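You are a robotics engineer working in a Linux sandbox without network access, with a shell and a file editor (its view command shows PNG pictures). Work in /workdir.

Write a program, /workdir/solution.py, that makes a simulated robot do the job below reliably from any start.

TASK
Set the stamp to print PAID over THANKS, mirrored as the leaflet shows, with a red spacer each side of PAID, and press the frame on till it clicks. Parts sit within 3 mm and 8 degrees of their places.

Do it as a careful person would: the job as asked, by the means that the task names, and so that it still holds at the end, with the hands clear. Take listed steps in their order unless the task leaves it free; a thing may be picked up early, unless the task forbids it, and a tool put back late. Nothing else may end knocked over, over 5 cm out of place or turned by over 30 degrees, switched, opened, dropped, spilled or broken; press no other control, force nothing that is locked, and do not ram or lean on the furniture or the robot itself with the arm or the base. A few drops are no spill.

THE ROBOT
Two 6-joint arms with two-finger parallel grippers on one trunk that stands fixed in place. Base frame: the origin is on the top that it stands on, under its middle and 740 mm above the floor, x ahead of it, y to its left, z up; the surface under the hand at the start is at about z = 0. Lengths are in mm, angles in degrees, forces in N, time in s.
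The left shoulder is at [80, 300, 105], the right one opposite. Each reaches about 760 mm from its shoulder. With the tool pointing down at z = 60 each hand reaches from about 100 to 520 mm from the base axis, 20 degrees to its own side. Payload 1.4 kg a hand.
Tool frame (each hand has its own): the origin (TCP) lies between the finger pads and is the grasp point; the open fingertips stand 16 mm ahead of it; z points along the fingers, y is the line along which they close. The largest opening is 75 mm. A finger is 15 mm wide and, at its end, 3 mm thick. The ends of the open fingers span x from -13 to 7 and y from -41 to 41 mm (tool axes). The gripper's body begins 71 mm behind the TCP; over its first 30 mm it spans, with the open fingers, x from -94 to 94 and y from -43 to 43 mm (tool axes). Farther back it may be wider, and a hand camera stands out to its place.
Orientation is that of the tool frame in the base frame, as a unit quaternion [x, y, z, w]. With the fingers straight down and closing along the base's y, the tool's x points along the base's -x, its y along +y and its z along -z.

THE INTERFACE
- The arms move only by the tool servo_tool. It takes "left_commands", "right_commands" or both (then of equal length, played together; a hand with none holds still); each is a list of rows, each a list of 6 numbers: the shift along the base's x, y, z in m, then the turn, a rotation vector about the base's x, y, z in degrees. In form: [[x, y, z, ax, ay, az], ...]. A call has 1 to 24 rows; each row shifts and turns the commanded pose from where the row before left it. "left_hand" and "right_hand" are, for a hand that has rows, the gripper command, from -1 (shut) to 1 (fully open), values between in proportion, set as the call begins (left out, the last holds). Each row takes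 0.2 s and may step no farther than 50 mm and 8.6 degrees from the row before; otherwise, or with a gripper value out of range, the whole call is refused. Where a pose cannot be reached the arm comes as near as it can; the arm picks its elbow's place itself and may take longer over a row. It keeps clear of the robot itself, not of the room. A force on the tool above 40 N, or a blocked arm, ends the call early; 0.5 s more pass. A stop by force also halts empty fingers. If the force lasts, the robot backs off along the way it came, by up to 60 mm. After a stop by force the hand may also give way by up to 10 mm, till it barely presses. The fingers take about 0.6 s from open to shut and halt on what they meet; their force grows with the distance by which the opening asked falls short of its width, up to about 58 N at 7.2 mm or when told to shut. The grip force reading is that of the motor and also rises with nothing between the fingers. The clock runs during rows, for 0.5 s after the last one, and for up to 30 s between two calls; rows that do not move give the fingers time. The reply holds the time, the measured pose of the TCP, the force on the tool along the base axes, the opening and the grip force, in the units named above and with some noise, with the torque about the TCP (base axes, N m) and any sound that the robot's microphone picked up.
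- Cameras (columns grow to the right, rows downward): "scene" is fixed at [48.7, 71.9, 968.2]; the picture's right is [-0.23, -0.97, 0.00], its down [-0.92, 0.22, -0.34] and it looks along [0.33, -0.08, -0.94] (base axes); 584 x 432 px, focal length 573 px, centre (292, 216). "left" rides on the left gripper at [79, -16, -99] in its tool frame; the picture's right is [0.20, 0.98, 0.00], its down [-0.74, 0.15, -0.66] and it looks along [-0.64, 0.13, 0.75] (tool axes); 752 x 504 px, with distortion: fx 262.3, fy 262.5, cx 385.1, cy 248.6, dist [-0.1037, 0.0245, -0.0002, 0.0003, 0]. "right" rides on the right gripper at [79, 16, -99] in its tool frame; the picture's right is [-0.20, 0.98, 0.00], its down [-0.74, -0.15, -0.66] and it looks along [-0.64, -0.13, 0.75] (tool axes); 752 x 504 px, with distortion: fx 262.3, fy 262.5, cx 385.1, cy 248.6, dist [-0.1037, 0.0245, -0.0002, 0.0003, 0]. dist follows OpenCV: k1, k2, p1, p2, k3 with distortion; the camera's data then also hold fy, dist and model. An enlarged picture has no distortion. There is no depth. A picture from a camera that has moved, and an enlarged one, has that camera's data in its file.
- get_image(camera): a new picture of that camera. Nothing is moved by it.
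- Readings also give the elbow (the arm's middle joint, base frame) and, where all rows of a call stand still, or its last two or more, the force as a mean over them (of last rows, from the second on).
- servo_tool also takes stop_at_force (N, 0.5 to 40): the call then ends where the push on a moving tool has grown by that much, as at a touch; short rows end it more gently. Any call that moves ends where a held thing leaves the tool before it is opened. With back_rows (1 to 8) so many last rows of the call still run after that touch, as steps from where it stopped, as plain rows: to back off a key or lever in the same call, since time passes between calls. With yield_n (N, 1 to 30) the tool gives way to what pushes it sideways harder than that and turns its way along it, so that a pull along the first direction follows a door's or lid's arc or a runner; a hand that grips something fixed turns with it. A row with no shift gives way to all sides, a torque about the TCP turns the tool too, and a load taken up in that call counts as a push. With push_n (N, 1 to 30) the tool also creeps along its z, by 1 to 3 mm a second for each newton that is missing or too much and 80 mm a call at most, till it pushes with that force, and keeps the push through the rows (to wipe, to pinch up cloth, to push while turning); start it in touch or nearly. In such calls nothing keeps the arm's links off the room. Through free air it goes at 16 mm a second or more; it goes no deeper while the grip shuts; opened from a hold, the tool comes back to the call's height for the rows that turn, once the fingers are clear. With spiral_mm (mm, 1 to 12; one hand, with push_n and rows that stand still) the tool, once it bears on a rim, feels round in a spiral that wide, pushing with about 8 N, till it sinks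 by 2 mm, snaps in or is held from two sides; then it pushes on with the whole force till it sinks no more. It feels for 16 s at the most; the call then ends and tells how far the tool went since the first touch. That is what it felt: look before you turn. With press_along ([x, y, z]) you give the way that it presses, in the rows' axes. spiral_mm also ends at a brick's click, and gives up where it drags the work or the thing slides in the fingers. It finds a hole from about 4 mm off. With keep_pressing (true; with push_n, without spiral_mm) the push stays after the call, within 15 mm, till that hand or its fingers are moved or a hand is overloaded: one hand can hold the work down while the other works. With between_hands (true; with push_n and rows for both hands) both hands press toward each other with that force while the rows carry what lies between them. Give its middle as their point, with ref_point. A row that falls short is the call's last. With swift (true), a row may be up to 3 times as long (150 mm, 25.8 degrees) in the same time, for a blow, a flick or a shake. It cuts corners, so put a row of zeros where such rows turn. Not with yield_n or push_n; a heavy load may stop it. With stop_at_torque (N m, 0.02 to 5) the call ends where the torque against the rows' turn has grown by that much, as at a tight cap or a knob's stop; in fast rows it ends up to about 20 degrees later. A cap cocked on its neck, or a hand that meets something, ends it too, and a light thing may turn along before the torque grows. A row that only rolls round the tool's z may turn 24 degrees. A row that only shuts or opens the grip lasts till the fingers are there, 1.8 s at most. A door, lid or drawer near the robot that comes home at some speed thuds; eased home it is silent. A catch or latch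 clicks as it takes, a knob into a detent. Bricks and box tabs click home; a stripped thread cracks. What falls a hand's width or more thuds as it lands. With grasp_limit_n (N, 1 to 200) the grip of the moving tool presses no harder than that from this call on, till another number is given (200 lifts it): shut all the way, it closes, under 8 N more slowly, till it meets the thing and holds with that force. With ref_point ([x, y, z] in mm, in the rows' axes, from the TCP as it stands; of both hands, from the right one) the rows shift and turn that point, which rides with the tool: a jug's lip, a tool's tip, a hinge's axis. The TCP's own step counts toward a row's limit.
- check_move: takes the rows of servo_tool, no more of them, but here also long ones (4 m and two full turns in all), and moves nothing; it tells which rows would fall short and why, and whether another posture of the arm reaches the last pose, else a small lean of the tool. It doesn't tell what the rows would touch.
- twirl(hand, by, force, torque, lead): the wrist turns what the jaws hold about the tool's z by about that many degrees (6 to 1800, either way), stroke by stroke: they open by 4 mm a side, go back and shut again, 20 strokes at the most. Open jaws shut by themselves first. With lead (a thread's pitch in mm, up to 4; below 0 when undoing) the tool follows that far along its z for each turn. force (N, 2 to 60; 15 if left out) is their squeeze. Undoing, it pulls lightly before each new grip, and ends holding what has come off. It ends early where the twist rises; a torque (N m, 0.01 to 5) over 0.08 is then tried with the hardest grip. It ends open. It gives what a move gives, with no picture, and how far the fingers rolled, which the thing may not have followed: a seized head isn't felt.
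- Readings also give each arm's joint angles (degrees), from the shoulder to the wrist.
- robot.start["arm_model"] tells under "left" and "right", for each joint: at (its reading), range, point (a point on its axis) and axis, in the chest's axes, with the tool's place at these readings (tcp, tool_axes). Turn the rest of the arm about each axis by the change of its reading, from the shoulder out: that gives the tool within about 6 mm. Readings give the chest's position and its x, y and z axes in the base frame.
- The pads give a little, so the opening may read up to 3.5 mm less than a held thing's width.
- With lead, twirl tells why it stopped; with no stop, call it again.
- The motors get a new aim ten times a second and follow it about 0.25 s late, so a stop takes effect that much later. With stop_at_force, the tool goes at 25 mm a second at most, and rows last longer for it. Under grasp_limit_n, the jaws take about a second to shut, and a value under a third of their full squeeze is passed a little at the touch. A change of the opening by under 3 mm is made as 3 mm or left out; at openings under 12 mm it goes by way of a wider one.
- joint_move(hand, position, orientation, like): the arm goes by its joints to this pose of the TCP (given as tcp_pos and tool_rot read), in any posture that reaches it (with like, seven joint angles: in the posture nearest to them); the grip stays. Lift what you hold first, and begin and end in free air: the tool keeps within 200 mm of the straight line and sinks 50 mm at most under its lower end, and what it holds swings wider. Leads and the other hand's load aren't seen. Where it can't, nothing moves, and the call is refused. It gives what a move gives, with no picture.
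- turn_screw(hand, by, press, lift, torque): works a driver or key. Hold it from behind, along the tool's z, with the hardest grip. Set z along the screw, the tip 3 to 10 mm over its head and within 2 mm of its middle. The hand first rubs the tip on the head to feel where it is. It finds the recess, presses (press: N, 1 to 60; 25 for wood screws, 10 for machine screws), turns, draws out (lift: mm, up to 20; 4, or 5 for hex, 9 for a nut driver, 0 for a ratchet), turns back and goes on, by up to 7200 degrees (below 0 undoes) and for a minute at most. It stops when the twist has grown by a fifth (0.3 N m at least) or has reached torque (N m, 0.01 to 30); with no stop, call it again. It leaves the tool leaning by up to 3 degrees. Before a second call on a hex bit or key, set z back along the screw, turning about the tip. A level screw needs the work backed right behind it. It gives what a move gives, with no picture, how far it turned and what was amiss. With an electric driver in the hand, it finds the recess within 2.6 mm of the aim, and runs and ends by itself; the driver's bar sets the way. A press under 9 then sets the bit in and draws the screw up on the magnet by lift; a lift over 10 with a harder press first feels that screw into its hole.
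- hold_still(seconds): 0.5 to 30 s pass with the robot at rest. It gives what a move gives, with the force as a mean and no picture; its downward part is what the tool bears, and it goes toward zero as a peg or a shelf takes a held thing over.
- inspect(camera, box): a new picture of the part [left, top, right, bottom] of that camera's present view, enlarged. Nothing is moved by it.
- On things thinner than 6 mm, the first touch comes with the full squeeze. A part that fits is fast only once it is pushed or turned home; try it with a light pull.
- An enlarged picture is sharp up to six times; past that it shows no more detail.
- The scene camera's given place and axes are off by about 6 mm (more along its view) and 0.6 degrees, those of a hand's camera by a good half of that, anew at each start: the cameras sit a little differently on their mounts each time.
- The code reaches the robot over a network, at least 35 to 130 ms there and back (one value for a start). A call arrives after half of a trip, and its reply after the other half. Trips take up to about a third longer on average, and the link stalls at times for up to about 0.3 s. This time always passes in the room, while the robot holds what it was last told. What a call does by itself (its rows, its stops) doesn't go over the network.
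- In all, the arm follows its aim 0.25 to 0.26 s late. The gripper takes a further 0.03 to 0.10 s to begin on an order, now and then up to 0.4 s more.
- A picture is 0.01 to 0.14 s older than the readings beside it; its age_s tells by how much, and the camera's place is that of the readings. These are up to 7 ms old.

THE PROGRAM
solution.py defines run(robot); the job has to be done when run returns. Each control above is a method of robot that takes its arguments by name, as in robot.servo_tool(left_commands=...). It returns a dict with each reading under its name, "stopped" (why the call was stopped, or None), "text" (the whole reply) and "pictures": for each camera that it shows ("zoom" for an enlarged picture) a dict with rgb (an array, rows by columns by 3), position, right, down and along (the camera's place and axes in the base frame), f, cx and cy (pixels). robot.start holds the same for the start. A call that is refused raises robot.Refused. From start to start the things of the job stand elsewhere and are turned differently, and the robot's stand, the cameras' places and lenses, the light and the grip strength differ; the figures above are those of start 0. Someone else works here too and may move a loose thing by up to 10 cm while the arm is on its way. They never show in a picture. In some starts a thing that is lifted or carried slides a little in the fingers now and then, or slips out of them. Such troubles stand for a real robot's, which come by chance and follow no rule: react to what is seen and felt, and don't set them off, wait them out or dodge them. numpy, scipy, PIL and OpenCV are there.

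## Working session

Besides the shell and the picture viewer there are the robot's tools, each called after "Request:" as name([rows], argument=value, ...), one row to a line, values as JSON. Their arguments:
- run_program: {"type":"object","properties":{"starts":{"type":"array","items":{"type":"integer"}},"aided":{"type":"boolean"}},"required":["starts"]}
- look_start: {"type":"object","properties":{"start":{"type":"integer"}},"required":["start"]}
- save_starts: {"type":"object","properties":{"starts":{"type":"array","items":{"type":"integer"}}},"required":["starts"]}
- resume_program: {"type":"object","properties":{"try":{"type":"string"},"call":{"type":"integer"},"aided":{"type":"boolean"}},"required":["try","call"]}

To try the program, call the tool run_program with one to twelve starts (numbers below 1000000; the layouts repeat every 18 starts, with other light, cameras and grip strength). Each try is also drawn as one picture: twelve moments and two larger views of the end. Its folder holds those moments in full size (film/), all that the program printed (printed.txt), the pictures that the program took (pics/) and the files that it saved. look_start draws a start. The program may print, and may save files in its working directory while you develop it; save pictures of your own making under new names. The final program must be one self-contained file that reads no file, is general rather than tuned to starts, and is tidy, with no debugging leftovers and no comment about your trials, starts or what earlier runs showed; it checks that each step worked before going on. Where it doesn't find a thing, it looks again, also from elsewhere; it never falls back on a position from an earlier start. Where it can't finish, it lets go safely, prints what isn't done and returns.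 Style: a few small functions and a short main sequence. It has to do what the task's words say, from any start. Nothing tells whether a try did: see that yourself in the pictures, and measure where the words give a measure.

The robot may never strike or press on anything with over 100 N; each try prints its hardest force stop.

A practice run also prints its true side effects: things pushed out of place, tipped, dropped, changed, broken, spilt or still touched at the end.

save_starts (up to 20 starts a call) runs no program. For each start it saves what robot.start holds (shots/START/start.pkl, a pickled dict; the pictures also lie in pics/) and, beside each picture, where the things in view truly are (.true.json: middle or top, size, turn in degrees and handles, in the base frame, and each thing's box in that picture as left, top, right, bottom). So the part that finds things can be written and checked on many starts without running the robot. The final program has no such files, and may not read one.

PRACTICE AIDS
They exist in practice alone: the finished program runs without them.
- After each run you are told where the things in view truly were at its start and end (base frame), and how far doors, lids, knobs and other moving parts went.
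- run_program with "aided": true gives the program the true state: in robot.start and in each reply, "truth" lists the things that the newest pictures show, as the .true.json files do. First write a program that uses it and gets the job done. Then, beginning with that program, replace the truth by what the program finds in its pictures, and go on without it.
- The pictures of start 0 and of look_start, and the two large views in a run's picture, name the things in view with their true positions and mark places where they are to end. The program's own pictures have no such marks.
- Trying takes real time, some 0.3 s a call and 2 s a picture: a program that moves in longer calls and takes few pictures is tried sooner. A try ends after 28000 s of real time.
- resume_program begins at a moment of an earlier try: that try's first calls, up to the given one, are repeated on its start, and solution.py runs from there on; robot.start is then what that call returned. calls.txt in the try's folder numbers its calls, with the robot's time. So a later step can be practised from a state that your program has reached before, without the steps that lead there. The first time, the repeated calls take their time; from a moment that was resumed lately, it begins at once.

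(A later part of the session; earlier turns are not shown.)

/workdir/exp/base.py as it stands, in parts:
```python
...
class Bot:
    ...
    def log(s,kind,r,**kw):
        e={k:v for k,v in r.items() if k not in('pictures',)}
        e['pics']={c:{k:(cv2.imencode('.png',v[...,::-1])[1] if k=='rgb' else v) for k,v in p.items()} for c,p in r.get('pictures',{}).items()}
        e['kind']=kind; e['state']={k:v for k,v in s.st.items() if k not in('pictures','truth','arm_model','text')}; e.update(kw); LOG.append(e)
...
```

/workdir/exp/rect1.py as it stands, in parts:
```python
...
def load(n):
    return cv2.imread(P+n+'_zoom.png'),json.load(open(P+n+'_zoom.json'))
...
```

```bash
cd /workdir; cat exp/vis0.py; cat mont.py; python3 -c "
import json
d=json.load(open('shots/0/pics/000_scene.true.json'))
print(json.dumps(d)[:3000])
"
```

```text
import numpy as np, cv2, pickle
from scipy.spatial.transform import Rotation as Rot
np.set_printoptions(suppress=True,precision=2,linewidth=200)
def pose(p=(0,0,0),R=np.eye(3)):
    T=np.eye(4);T[:3,:3]=R;T[:3,3]=p;return T
def rot(v): return Rot.from_rotvec(np.array(v,float),degrees=True).as_matrix()
def rv(R): return Rot.from_matrix(R[:3,:3]).as_rotvec(degrees=True)
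inv=np.linalg.inv
def app(T,P): return np.asarray(P,float)@T[:3,:3].T+T[:3,3]
def nudge(T,d): return T@pose(d[:3],rot(d[3:]))
def diff(A,B):
    M=inv(A)@B; return np.r_[M[:3,3],rv(M)]
class View:
    def __init__(s,c):
        rgb=c['rgb']
        if rgb.ndim<3: rgb=cv2.imdecode(rgb,1)[...,::-1]
        s.rgb=np.ascontiguousarray(rgb); s.h,s.w=rgb.shape[:2]
        s.T=pose(c['position'],Rot.from_matrix(np.array([c['right'],c['down'],c['along']]).T).as_matrix())
        s.f=np.array([c['f'],c.get('fy',c['f'])]); s.c=np.array([c['cx'],c['cy']])-.5
        s.k=c.get('dist',np.zeros(5))
        s.img=cv2.GaussianBlur(np.sqrt(s.rgb.astype('f4')+4)*16,(0,0),0.7)
    def px(s,Q):
        x=Q[...,:2]/np.maximum(Q[...,2:],1); r=np.minimum((x*x).sum(-1,keepdims=True),5)
        return s.c+s.f*x*(1+s.k[0]*r+s.k[1]*r*r)
    def at(s,uv,img=None):
        img=s.img if img is None else img
        sh=uv.shape[:-1]; u=uv.reshape(sh[0],-1,2).astype('f4')
        return cv2.remap(img,u[...,0],u[...,1],cv2.INTER_LINEAR,borderMode=cv2.BORDER_REPLICATE).reshape(sh+img.shape[2:])
def samples(segs,step):
    P,D,I=[],[],[]
    for i,(a,b) in enumerate(segs):
        a=np.array(a,float);b=np.array(b,float);L=np.linalg.norm(b-a);n=max(1,int(L/step))
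        for t in (np.arange(n)+.5)/n: P.append(a+t*(b-a));D.append((b-a)/L);I.append(i)
    return np.array(P),np.array(D),np.array(I)
def hidden(P,eye,lo,hi):
    d=eye-P; d=np.where(abs(d)<1e-9,1e-9,d)
    a=(np.array(lo)-P)/d;b=(np.array(hi)-P)/d
    return np.maximum(np.minimum(a,b).max(1),0)<np.minimum(np.maximum(a,b).min(1),1)
def rectl(x0,x1,y0,y1,z): 
    c=[(x0,y0,z),(x1,y0,z),(x1,y1,z),(x0,y1,z)]; return [(c[i],c[(i+1)%4]) for i in range(4)]
def fit(v,T,P,D,sig,prior,step=3,T0=None):
    """T: object in camera frame"""
    T0=T if T0 is None else T0
    for s in sig:
        Q=app(T,P); uv=v.px(Q); t=v.px(app(T,P+D*step/2))-uv; n=np.stack([-t[:,1],t[:,0]],1); n/=np.linalg.norm(n,axis=1,keepdims=True)+1e-9
        J=np.stack([((v.px(app(nudge(T,e*.01),P))-uv)*n).sum(1)*100 for e in np.eye(6)],1)
        off=np.linspace(-3*s-1,3*s+1,int(12*s+5))
        g=v.at(uv[:,None,None]+n[:,None,None]*off[None,:,None,None]+t[:,None,None]*np.linspace(-1,1,7)[None,None,:,None]).mean(2)
        g=np.linalg.norm(np.gradient(g,off,axis=1),axis=2)
        ok=(uv>3).all(1)&(uv<[v.w-4,v.h-4]).all(1)
        g=g*g; g=g/(g.max(1,keepdims=True)+4)*ok[:,None]
        pk=np.zeros_like(g); pk[:,1:-1]=g[:,1:-1]*((g[:,1:-1]>g[:,:-2])&(g[:,1:-1]>=g[:,2:]))
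        sub=np.zeros_like(g); sub[:,1:-1]=np.clip((g[:,2:]-g[:,:-2])/(2*(2*g[:,1:-1]-g[:,2:]-g[:,:-2])+1e-9),-.5,.5)*(off[1]-off[0])
        pk=np.sqrt(pk); o=off+sub
        d=np.zeros(6); e0=diff(T,T0); W=np.diag(1/np.array(prior,float)**2)
        for it in range(5):
            w=pk*np.exp(-.5*((o-(J@d)[:,None])/s)**2); m=(w*o).sum(1)/(w.sum(1)+1e-9); w=w.sum(1); w=w/(w+.15)
            k=w/max(s,1)**2/4
            H=J.T@(J*k[:,None])+W; d=np.linalg.solve(H,J.T@(k*m)+W@e0)
        T=nudge(T,d)
    return T,w,m-J@d,ok,np.sqrt(np.diag(inv(H)))
def mount_edges(eye):
    segs=rectl(44,53.2,-28.2,28.2,35)+rectl(-53.2,-44,-28.2,28.2,35)+rectl(-42.2,42.2,-6.3,6.3,35)+rectl(-42.2,42.2,24.85,28.2,35)+rectl(-42.2,42.2,-28.2,-24.85,35)
    segs+=rectl(-54,54,-29,29,34.2)
    segs+=[((-42,y,34.1),(42,y,34.1)) for y in(-23.95,-7.2,7.2,23.95)]
    P,D,I=samples(segs,3)
    ok=~hidden(P,eye,(-53.9,-28.9,0),(53.9,28.9,34))
    return P[ok],D[ok]
def draw(v,T,P,w=None,k=1,im=None):
    im=cv2.resize(v.rgb[...,::-1],None,fx=k,fy=k,interpolation=cv2.INTER_CUBIC) if im is None else im
    for i,p in enumerate((v.px(app(T,P))+.5)*k-.5):
        cv2.circle(im,(int(p[0]*16),int(p[1]*16)),16,(0,255,0) if w is None or w[i]>.5 else (0,0,255),-1,cv2.LINE_AA,4)
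    return im
import sys
from PIL import Image, ImageDraw
def mont(files,out,cols=3,scale=1.0):
    ims=[Image.open(f).convert('RGB') for f in files]
    ims=[i.resize((int(i.width*scale),int(i.height*scale)),Image.LANCZOS) for i in ims]
    w=max(i.width for i in ims);h=max(i.height for i in ims)
    rows=(len(ims)+cols-1)//cols
    M=Image.new('RGB',(w*cols,h*rows))
    for k,i in enumerate(ims):
        ImageDraw.Draw(i).text((3,3),files[k].split('/')[-1],fill=(255,255,0))
        M.paste(i,((k%cols)*w,(k//cols)*h))
    M.save(out)
if __name__=='__main__':
    mont(sys.argv[4:],sys.argv[1],int(sys.argv[2]),float(sys.argv[3]))
{"time_s": 0.0, "things": [{"name": "stamp mount", "centre": [336.0, 84.0, 18.0], "size": [108.0, 58.0, 35.0], "yaw": -28.0, "tilt": 0, "foot_top_z": [0.0, 35.0], "box": [218, 212, 270, 283]}, {"name": "blank spacer", "centre": [388.0, 0.0, 7.0], "size": [14.0, 16.0, 21.0], "yaw": -9.0, "tilt": 90, "foot_top_z": [0.0, 14.0], "box": [279, 206, 291, 218]}, {"name": "letter p block", "centre": [489.0, 3.0, 7.0], "size": [14.0, 16.0, 26.0], "yaw": -168.0, "tilt": 90, "foot_top_z": [0.0, 14.0], "box": [264, 155, 280, 169]}, {"name": "letter a block", "centre": [477.0, -249.0, 21.0], "size": [14.0, 16.0, 26.0], "yaw": -79.0, "tilt": 0, "foot_top_z": [8.0, 34.0], "box": [400, 129, 412, 144]}, {"name": "letter i block", "centre": [263.0, -268.0, 21.0], "size": [14.0, 16.0, 26.0], "yaw": 28.0, "tilt": 0, "foot_top_z": [8.0, 34.0], "box": [445, 235, 460, 250]}, {"name": "letter d block", "centre": [88.0, -117.0, 13.0], "size": [14.0, 16.0, 26.0], "yaw": 53.0, "tilt": 0, "foot_top_z": [0.0, 26.0], "box": [390, 358, 404, 371]}, {"name": "blank spacer", "centre": [484.0, -65.0, 19.0], "size": [14.0, 16.0, 21.0], "yaw": 79.0, "tilt": 0, "foot_top_z": [8.0, 29.0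], "box": [304, 148, 312, 160]}, {"name": "letter t block", "centre": [111.0, -45.0, 13.0], "size": [14.0, 16.0, 26.0], "yaw": 151.0, "tilt": 0, "foot_top_z": [0.0, 26.0], "box": [344, 355, 357, 367]}, {"name": "letter h block", "centre": [408.0, -270.0, 21.0], "size": [14.0, 16.0, 26.0], "yaw": 86.0, "tilt": 0, "foot_top_z": [8.0, 34.0], "box": [422, 160, 434, 174]}, {"name": "letter a block", "centre": [389.0, -59.0, 21.0], "size": [14.0, 16.0, 26.0], "yaw": 76.0, "tilt": 0, "foot_top_z": [8.0, 34.0], "box": [313, 195, 322, 208]}, {"name": "letter n block", "centre": [314.0, -183.0, 21.0], "size": [14.0, 16.0, 26.0], "yaw": -108.0, "tilt": 0, "foot_top_z": [8.0, 34.0], "box": [392, 219, 402, 232]}, {"name": "letter k block", "centre": [341.0, -99.0, 21.0], "size": [14.0, 16.0, 26.0], "yaw": 35.0, "tilt": 0, "foot_top_z": [8.0, 34.0], "box": [340, 214, 353, 229]}, {"name": "letter s block", "centre": [162.0, -233.0, 13.0], "size": [14.0, 16.0, 26.0], "yaw": 100.0, "tilt": 0, "foot_top_z": [0.0, 26.0], "box": [443, 297, 458, 311]}, {"name": "type frame", "centre": [454.0, -128.0, 13.0], "size": [108.0, 58.0, 9.0], "yaw": 1.0, "tilt": 0, "foot_top_z": [8.0, 17.0], "box": [322, 133, 369, 194]}, {"name": "letter l block", "centre": [365.0, -178.0, 21.0], "size": [14.0, 16.0, 26.0], "yaw": 176.0, "tilt": 0, "foot_top_z": [8.0, 34.0], "box": [380, 193, 392, 206]}, {"name": "type board", "centre": [370.0, -150.0, 4.0], "size": [250.0, 300.0, 8.0], "yaw": -90.0, "tilt": 0, "foot_top_z": [0.0, 8.0], "box": [283, 117, 462, 300]}]}
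```

```bash
cd /workdir; ls runs/007_start0 runs/007_start0/pics runs/007_start0/film; python3 mont.py pics/m.png 4 0.6 runs/007_start0/pics/*zoom.png; python3 mont.py pics/m2.png 4 0.6 runs/007_start5/film/*
```

```text
runs/007_start0:
calls.txt
film
film.png
log.pkl
pics
printed.txt
solution.py

runs/007_start0/film:
00_0s.png
01_0s.png
02_6s.png
03_6s.png
04_12s.png
05_12s.png
06_17s.png
07_17s.png
08_24s.png
09_24s.png
10_26s.png
11_26s.png

runs/007_start0/pics:
000_left.json
000_left.png
000_right.json
000_right.png
000_scene.json
000_scene.png
002_left.json
002_left.png
003_zoom.json
003_zoom.png
005_left.json
005_left.png
006_zoom.json
006_zoom.png
008_left.json
008_left.png
009_zoom.json
009_zoom.png
012_left.json
012_left.png
013_zoom.json
013_zoom.png
016_zoom.json
016_zoom.png
019_zoom.json
019_zoom.png
021_zoom.json
021_zoom.png
023_zoom.json
023_zoom.png
026_zoom.json
026_zoom.png
028_zoom.json
028_zoom.png
030_zoom.json
030_zoom.png
032_zoom.json
032_zoom.png
035_zoom.json
035_zoom.png
037_zoom.json
037_zoom.png
```

View /workdir/pics/m.png

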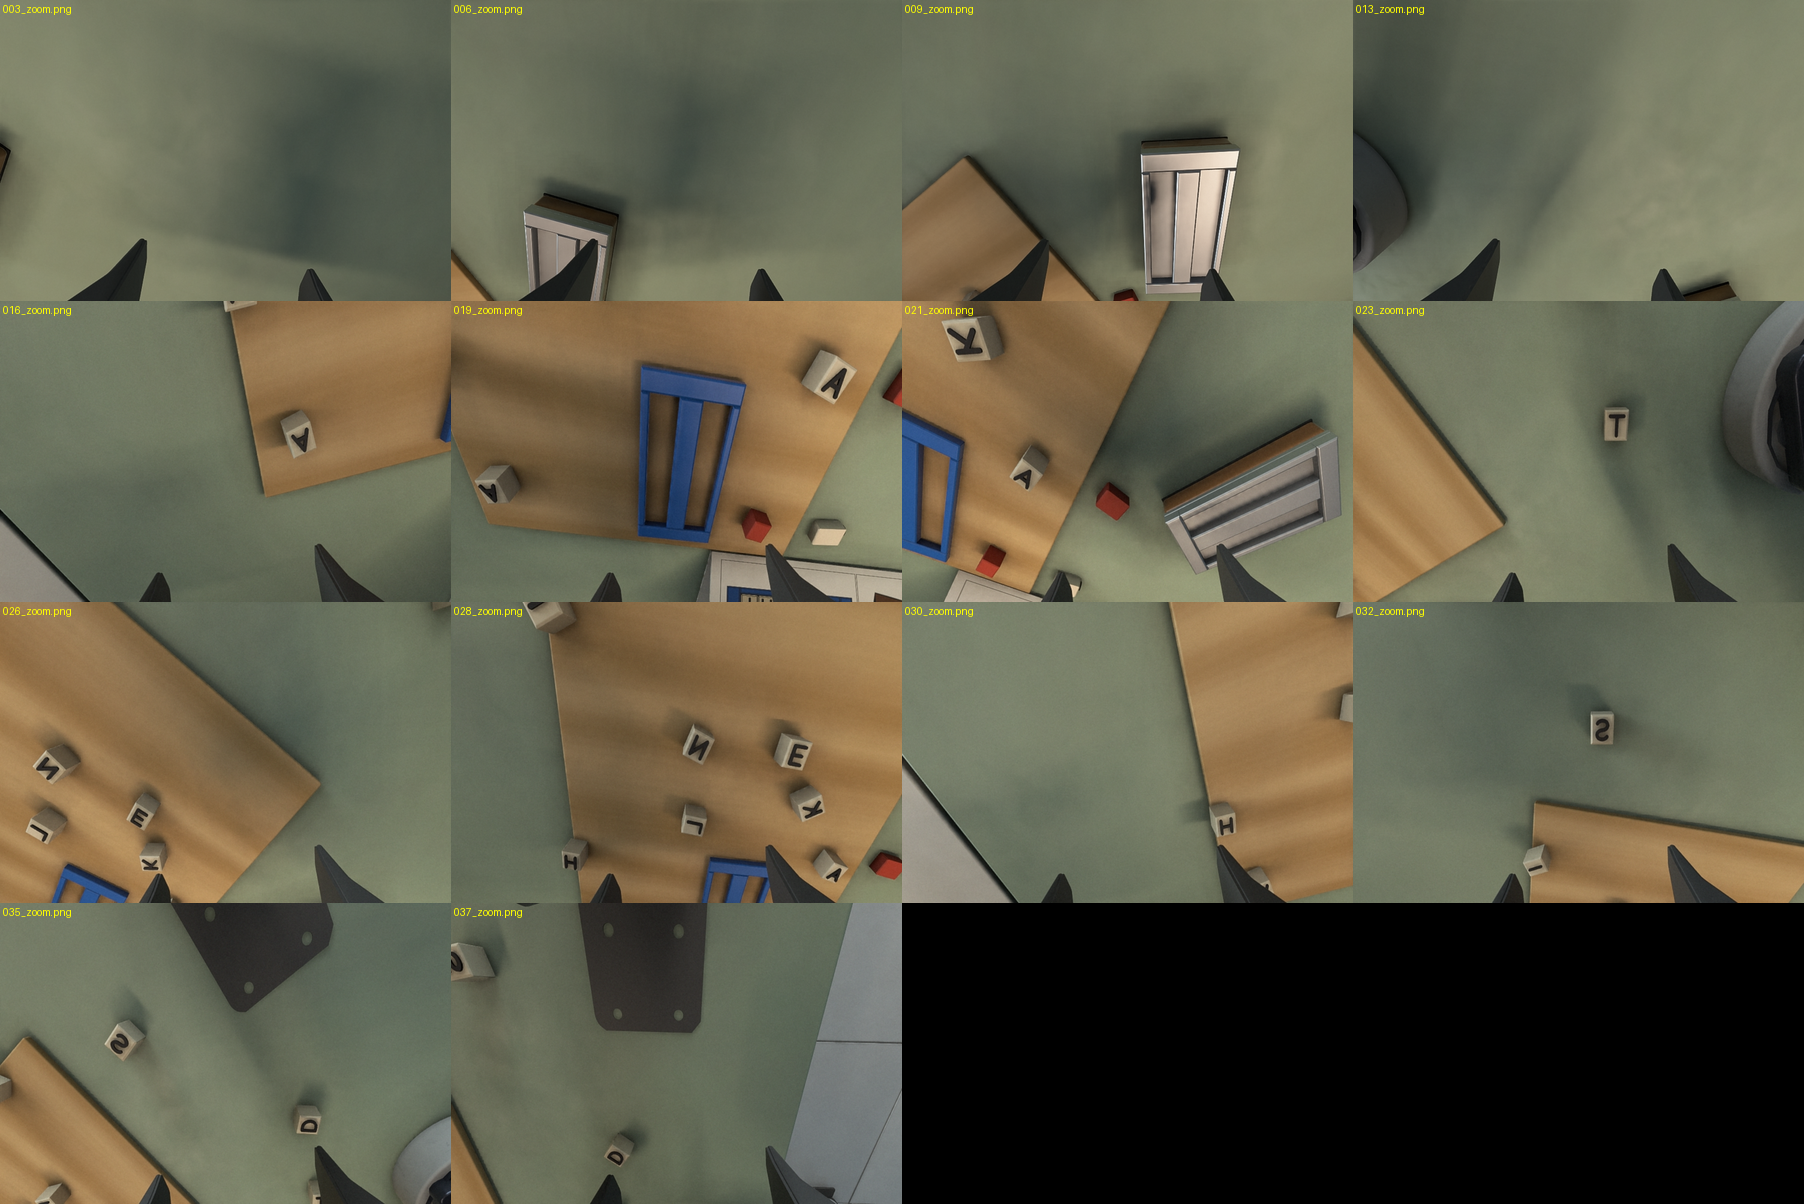

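View /workdir/pics/m2.png

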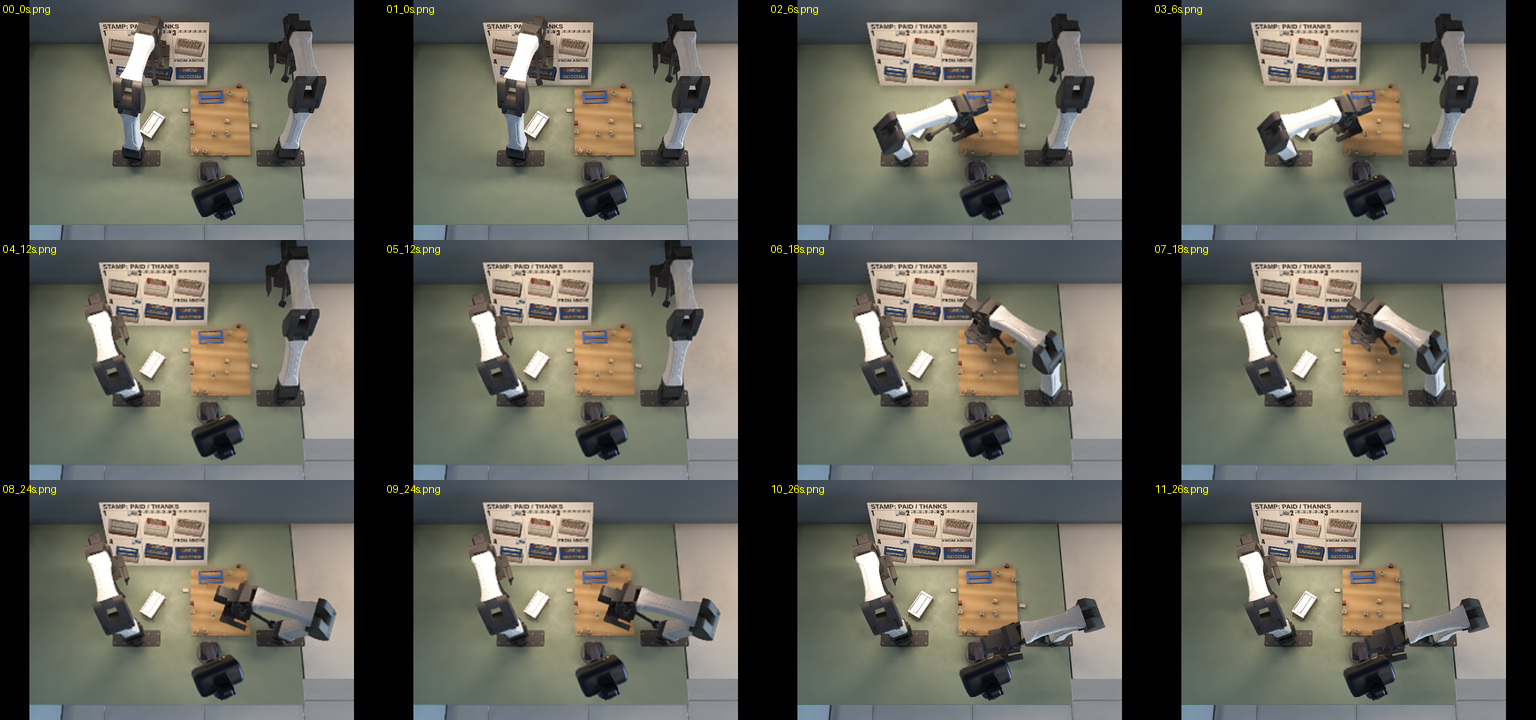

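```bash
cd /workdir; cat > exp/lay.py <<'E'
import pickle,json,glob,numpy as np
for s in range(18):
    T={}
    for c in('left','scene','right'):
        for t in json.load(open(f'shots/{s}/pics/000_{c}.true.json'))['things']:
            T[(t['name'],tuple(t['centre']))]=t
    for d in glob.glob(f'runs/*_start{s}/log.pkl'):
        for e in pickle.load(open(d,'rb')):
            for t in e.get('truth',[]) or []:
                k=[k for k in T if k[0]==t['name'] and np.linalg.norm(np.array(k[1])-t['centre'])<8]
                if not k: T[(t['name'],tuple(t['centre']))]=t
    def nm(n): return n.replace('letter ','').replace(' block','').replace('blank spacer','_').replace('stamp mount','MT').replace('type frame','FR').replace('type board','BD')[:4].upper()
    print(s,' '.join(f"{nm(k[0])}({k[1][0]:.0f},{k[1][1]:.0f}{'*' if t['tilt']>45 and 'leaf' not in k[0] else ''}{',%d'%t['yaw'] if len(nm(k[0]))>1 else ''})" for k,t in sorted(T.items())))
E
python3 exp/lay.py; cat runs/007_start5/printed.txt | head -40
```

```text
0 _(388,0*) _(484,-65) A(389,-59) A(477,-249) D(88,-117) E(310,-122) H(408,-270) I(263,-268) K(341,-99) L(365,-178) N(314,-183) P(489,3*) S(162,-233) T(111,-45) MT(336,84,-28) BD(370,-150,-90) FR(454,-128,1)
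1 _(322,-129) _(488,-97) A(360,-175) A(425,-326) D(283,-210) E(304,-177) H(378,-321) I(241,-120) K(455,-121) L(360,-231) N(347,-52*) P(413,-215) S(134,-217) T(281,-353*) MT(294,54,47) BD(365,-203,-89) FR(498,-290,120)
2 _(346,-295*) _(419,-58) A(198,-27*) A(416,-141) D(153,-272) E(310,-122) H(364,-220) I(165,-36) K(310,-234) L(365,-178) N(547,-270*) P(426,-201) S(301,-37) T(302,-198) MT(293,79,55) BD(370,-150,-90) FR(506,-166,175)
3 _(406,-52*) _(508,-320) A(430,-255) A(499,-102) D(130,-335) H(350,-323) I(289,-344) K(399,-219) L(365,-228) N(452,-299) P(349,-190) S(174,-88) T(76,-134) MT(329,18,166) BD(370,-200,-90) FR(485,-200,-90)
4 _(370,-222) _(457,46*) A(312,-23) A(494,-9) D(229,-116) E(310,-72) H(504,-179) I(222,-33) K(410,-124) L(365,-128) N(389,3) P(336,-192) STAM(620,170,-90) MT(350,191,86) BD(370,-100,-90) FR(485,-100,-90)
5 _(209,69) _(380,-137) A(168,68) A(197,-197*) D(73,-58) E(160,-22) H(309,-164) I(-87,45) K(340,-95) L(215,-78) N(266,98*) P(162,-77) S(85,16) T(87,51) STAM(482,212,-90) MT(199,235,-32) BD(220,-50,-90) FR(327,-14,92)
6 _(386,-22) _(401,-148) A(409,-192) A(497,-46) D(223,-167) H(328,48*) I(109,-91) K(372,-188) L(365,-128) N(315,-23) P(367,19) S(163,-205) T(197,9*) STAM(538,256,-93) MT(261,198,-49) FR(491,-127,93)
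7 _(418,-139) _(433,-74) A(347,-297*) A(471,-63) D(202,-145*) E(310,-122) H(514,-228) I(245,-293*) K(420,-298*) L(365,-178) N(422,-240) P(474,-269) S(273,-204) T(160,-49) STAM(544,224,-107) MT(267,72,92) BD(370,-150,-90) FR(485,-150,-90)
8 _(311,-211) _(423,-136) A(419,43*) A(480,-202) D(182,-227) H(515,-196) I(259,-38) K(363,-34) L(365,-128) N(359,-253*) P(364,43*) S(293,-17) T(278,-98) MT(327,133,-54) BD(370,-100,-90) FR(485,-100,-90)
9 _(269,62) _(302,-17) A(268,-129) A(355,-164) D(138,-51) E(260,-22) H(402,-171) I(80,30) K(287,-169) L(315,-78) N(430,61) P(452,-138) S(33,-160) T(174,55) STAM(570,220,-90) MT(285,198,58) BD(320,-50,-90) FR(435,-50,-90)
10 _(326,-290*) _(342,-89) A(308,-97) A(427,-262) D(177,-237) E(260,-122) H(290,-138) I(248,-63) K(427,-5*) L(315,-178) N(418,-228) P(397,-40) S(260,-223) T(101,-83) STAM(574,116,-89) MT(285,102,32) BD(320,-150,-90) FR(435,-150,-90)
11 _(376,-104) _(423,-8*) A(356,-4*) A(383,-235) D(280,-112) H(340,-137) I(137,8) K(489,-230) L(365,-178) N(398,-274) P(404,-192) S(190,-145) T(200,-235*) MT(296,164,154) BD(370,-150,-90) FR(485,-150,-90)
12 _(414,-95) _(543,-70*) A(334,-125) A(426,-182) D(232,-18) E(310,-72) H(345,43*) I(181,-19) K(485,-34) L(365,-128) N(314,-6) P(431,17) S(289,-245) T(232,-91) STAM(620,170,-90) MT(268,209,-77) BD(370,-100,-90) FR(515,-169,154)
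13 _(329,-110) _(443,-1) A(413,-89) A(457,-67) D(283,-249) E(310,-72) H(332,-235) I(259,-251*) K(416,-199) L(365,-128) N(365,-184) P(343,-69) S(80,-50) T(201,-59*) MT(311,120,174) BD(370,-100,-90) FR(500,-179,11)
14 _(281,-126) _(322,-192) A(283,-221) A(376,-221) D(184,-166) E(260,-72) H(338,-64) I(116,-187) K(411,-243*) L(315,-128) N(446,-191) P(425,52*) S(79,-69) T(129,-67) STAM(580,193,-89) MT(208,153,149) BD(320,-100,-90) FR(408,-71,-67)
15 _(326,-137) _(460,16) A(310,-13) A(424,-221) D(40,-162) H(464,-67) I(303,-246) K(232,21) L(365,-128) N(428,-23) P(383,51*) S(158,-13) T(193,-27*) STAM(627,285,-90) MT(346,146,-14) FR(509,-154,-127)
16 _(360,45*) _(407,-71) A(344,-65) A(434,-29) D(251,-144) H(507,-209) I(198,-214*) K(326,-201) L(365,-128) N(414,-126) P(473,15) S(154,-228) T(295,-217) STAM(625,253,-89) MT(352,128,49) FR(510,-127,134)
17 _(340,-54*) _(396,-309) A(497,-107) A(511,-324) D(120,-172) E(310,-172) H(453,-76) I(285,-135) K(452,-344*) L(365,-228) N(365,-98) P(433,-121) S(224,-86) T(44,-113) MT(348,37,5) BD(370,-200,-90) FR(513,-224,65)
left [290. 300. 120.] [ 0.4 -2.9  0.5] None
left [296. 190. 120.] [-1.   2.1 -0.3] None
left [300.  60. 120.] [ 0.8  2.1 -0.1] None
left [149. 110. 120.] [-0.3 -0.9 -1.4] None
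left [248. 368. 120.] [1.1 0.4 1.4] None
right [ 500. -300.  120.] [-20.8   0.5   5. ] None
right [ 462. -121.  120.] [  12.9 -166.9    7.4] stopped in row 3 (right hand): the arm was blocked; the commanded pose is now the measured one
right [366.  17. 120.] [ 4.2 -0.9 -1.7] None
right [143.   9. 120.] [ 2.7  4.5 -2.4] None
right [266. -55. 120.] [-1.4  0.3 -0.6] None
right [ 357. -180.  120.] [ 1.3 -0.9  1.1] None
right [ 379. -328.  120.] [-2.   0.7  0.2] None
right [ 214. -228.  120.] [-0.3 -2.6  1.9] None
right [ 118. -140.  120.] [-0.   1.8  0.5] None
right [  16. -136.  120.] [-0.1  2.4 -0.1] None
```

View /workdir/runs/007_start5/film.png

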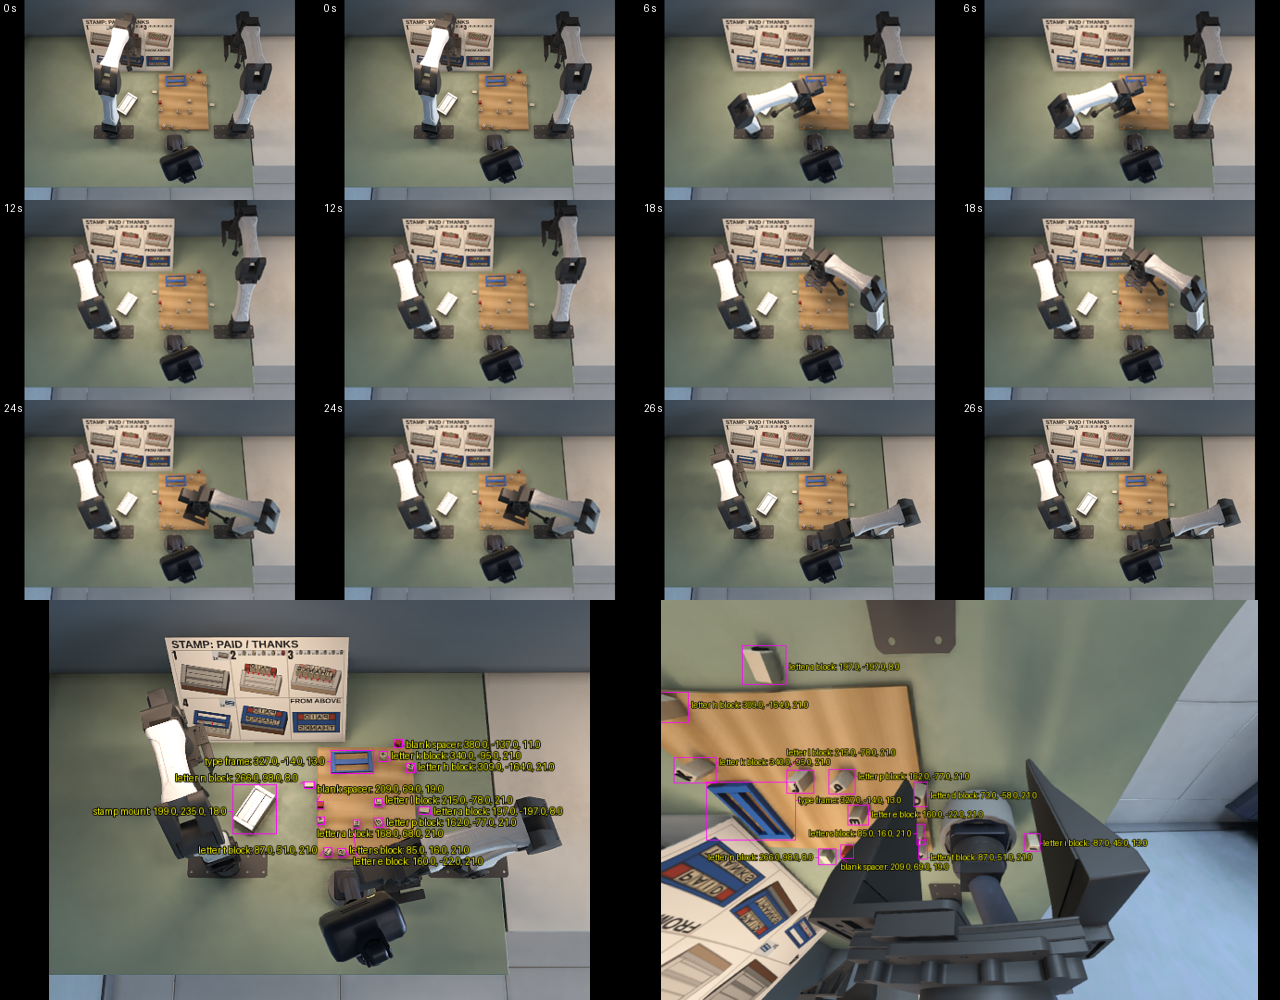

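```bash
cd /workdir; ls runs/005_start10/pics | grep zoom.png | tr '\n' ' '; python3 mont.py pics/m.png 3 0.85 runs/005_start10/pics/{003,009,013,016,023,026,036,039}_zoom.png runs/002_start0/pics/018_zoom.png
```

```text
003_zoom.png 006_zoom.png 009_zoom.png 013_zoom.png 016_zoom.png 019_zoom.png 023_zoom.png 026_zoom.png 029_zoom.png 032_zoom.png 036_zoom.png 039_zoom.png 042_zoom.png 047_zoom.png 049_zoom.png 051_zoom.png 054_zoom.png 056_zoom.png 058_zoom.png 062_zoom.png 064_zoom.png 066_zoom.png 069_zoom.png 071_zoom.png 073_zoom.png 077_zoom.png 079_zoom.png 081_zoom.png 085_zoom.png 087_zoom.png 089_zoom.png 
```

View /workdir/pics/m.png

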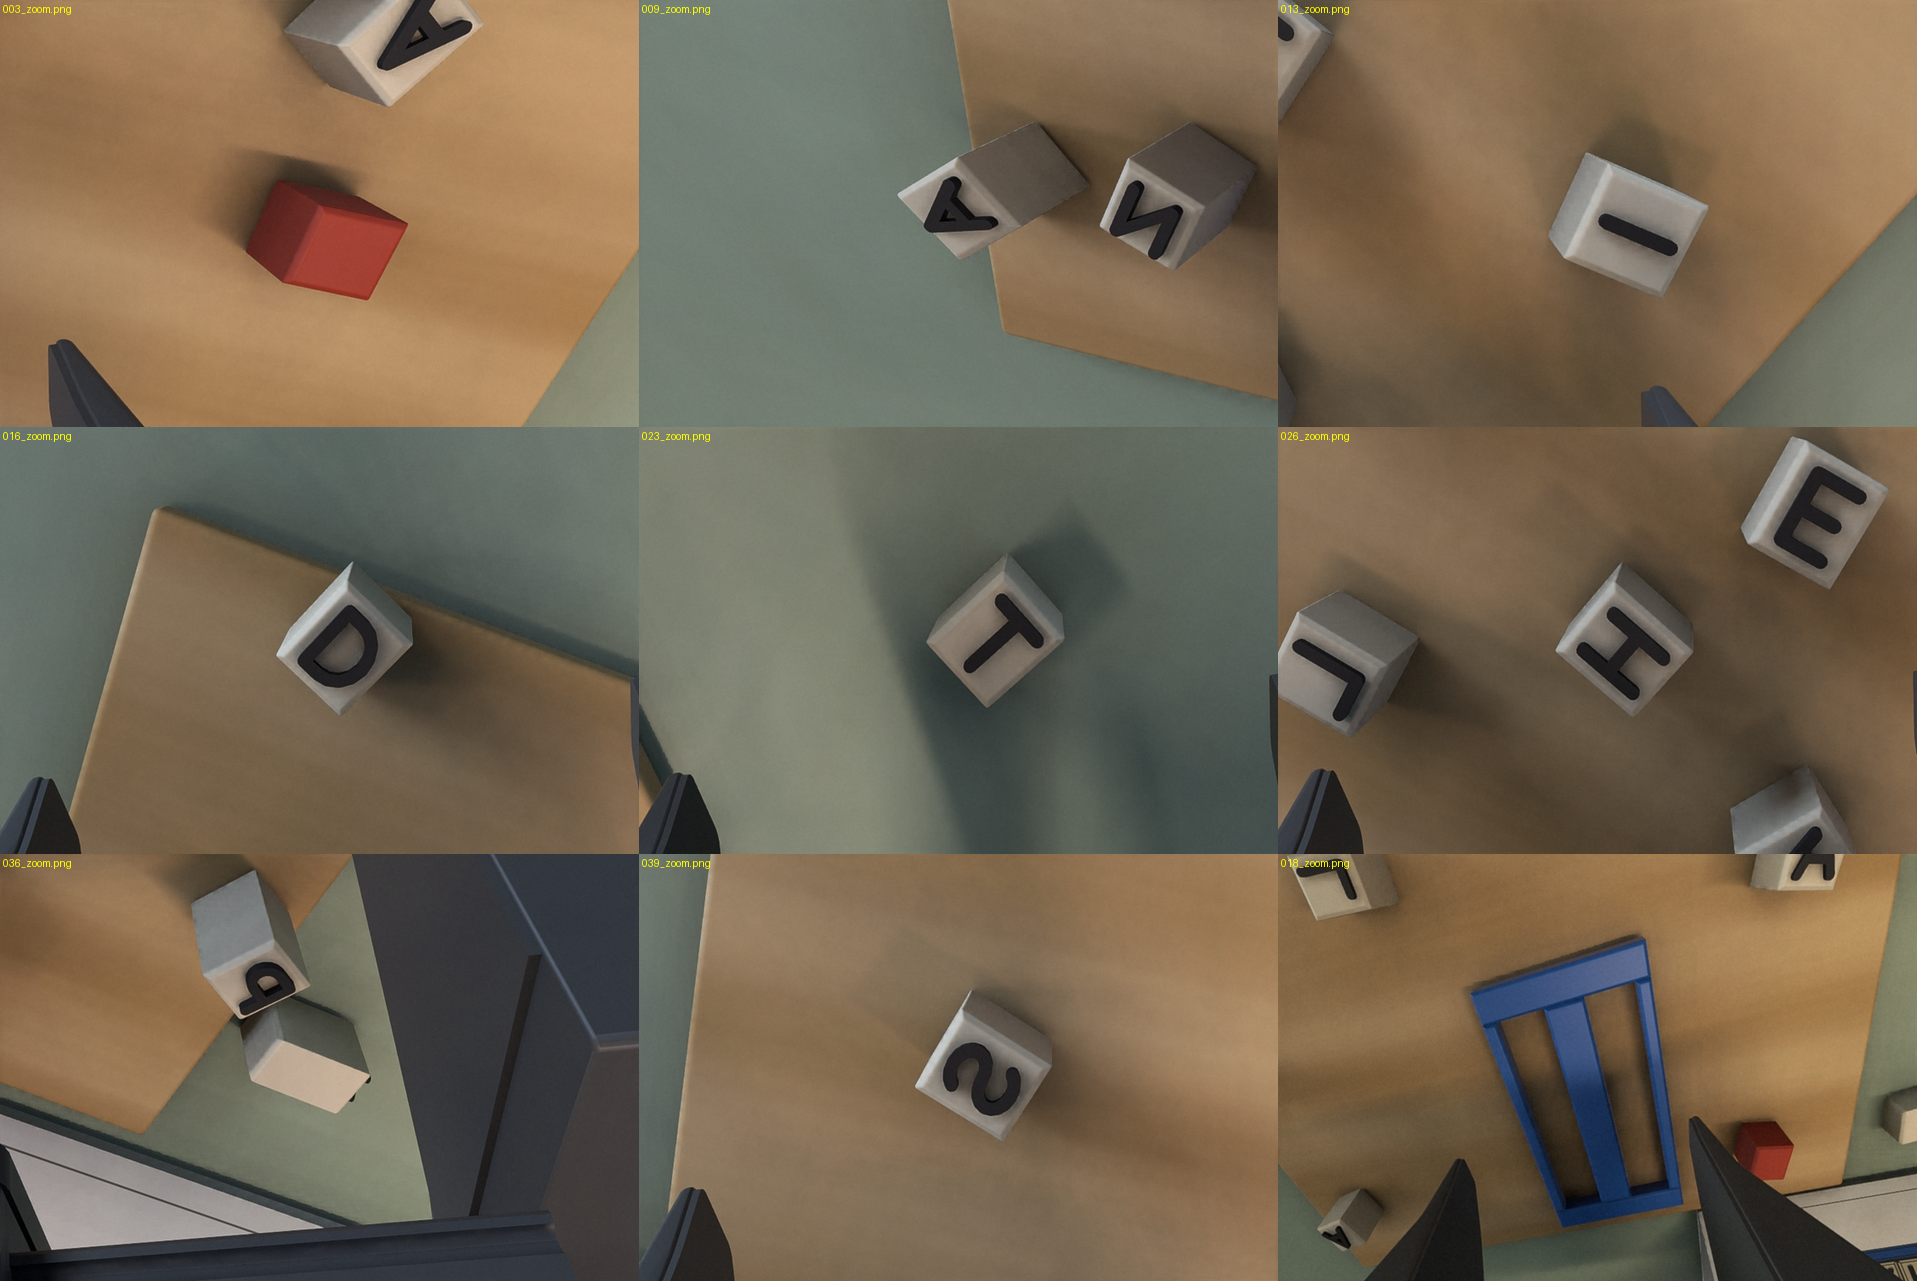

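```bash
cd /workdir; cat > exp/col1.py <<'E'
import cv2,numpy as np,sys
out=[]
for f in sys.argv[1:]:
    im=cv2.imread(f); L=np.log(cv2.GaussianBlur(im.astype('f4'),(0,0),1.2)+8)
    g=L[...,1]-(L[...,0]+L[...,2])/2; w=L[...,2]-L[...,0]
    g8=cv2.applyColorMap(np.clip((g+.08)/.28*255,0,255).astype('u1'),cv2.COLORMAP_TURBO)
    w8=cv2.applyColorMap(np.clip((w+.4)/1.6*255,0,255).astype('u1'),cv2.COLORMAP_TURBO)
    out.append(cv2.resize(np.hstack([im,g8,w8]),(1920,428)))
cv2.imwrite('pics/m.png',np.vstack(out))
E
ls runs/007_start14/pics | grep zoom.png | tr '\n' ' '; python3 exp/col1.py runs/007_start14/pics/027_zoom.png runs/007_start7/pics/019_zoom.png runs/007_start2/pics/009_left.png shots/14/pics/000_right.png 2>&1 | tail -1;  ls runs/007_start7/pics runs/007_start2/pics | grep png | tr '\n' ' '
```

```text
003_zoom.png 006_zoom.png 009_zoom.png 013_zoom.png 016_zoom.png 019_zoom.png 021_zoom.png 023_zoom.png 026_zoom.png 028_zoom.png 030_zoom.png 032_zoom.png 035_zoom.png 037_zoom.png AttributeError: 'NoneType' object has no attribute 'astype'
000_left.png 000_right.png 000_scene.png 002_left.png 003_zoom.png 005_left.png 006_zoom.png 008_left.png 009_zoom.png 012_left.png 013_zoom.png 017_zoom.png 019_zoom.png 021_zoom.png 024_zoom.png 026_zoom.png 028_zoom.png 030_zoom.png 033_zoom.png 035_zoom.png 037_zoom.png 000_left.png 000_right.png 000_scene.png 002_left.png 003_zoom.png 005_left.png 006_zoom.png 008_left.png 009_zoom.png 012_left.png 013_zoom.png 016_zoom.png 019_zoom.png 021_zoom.png 023_zoom.png 026_zoom.png 028_zoom.png 030_zoom.png 033_zoom.png 035_zoom.png 037_zoom.png 
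```

```bash
cd /workdir; python3 exp/col1.py runs/007_start14/pics/028_zoom.png runs/007_start7/pics/019_zoom.png runs/007_start2/pics/008_left.png shots/14/pics/000_right.png
```

```text
(no output)
```

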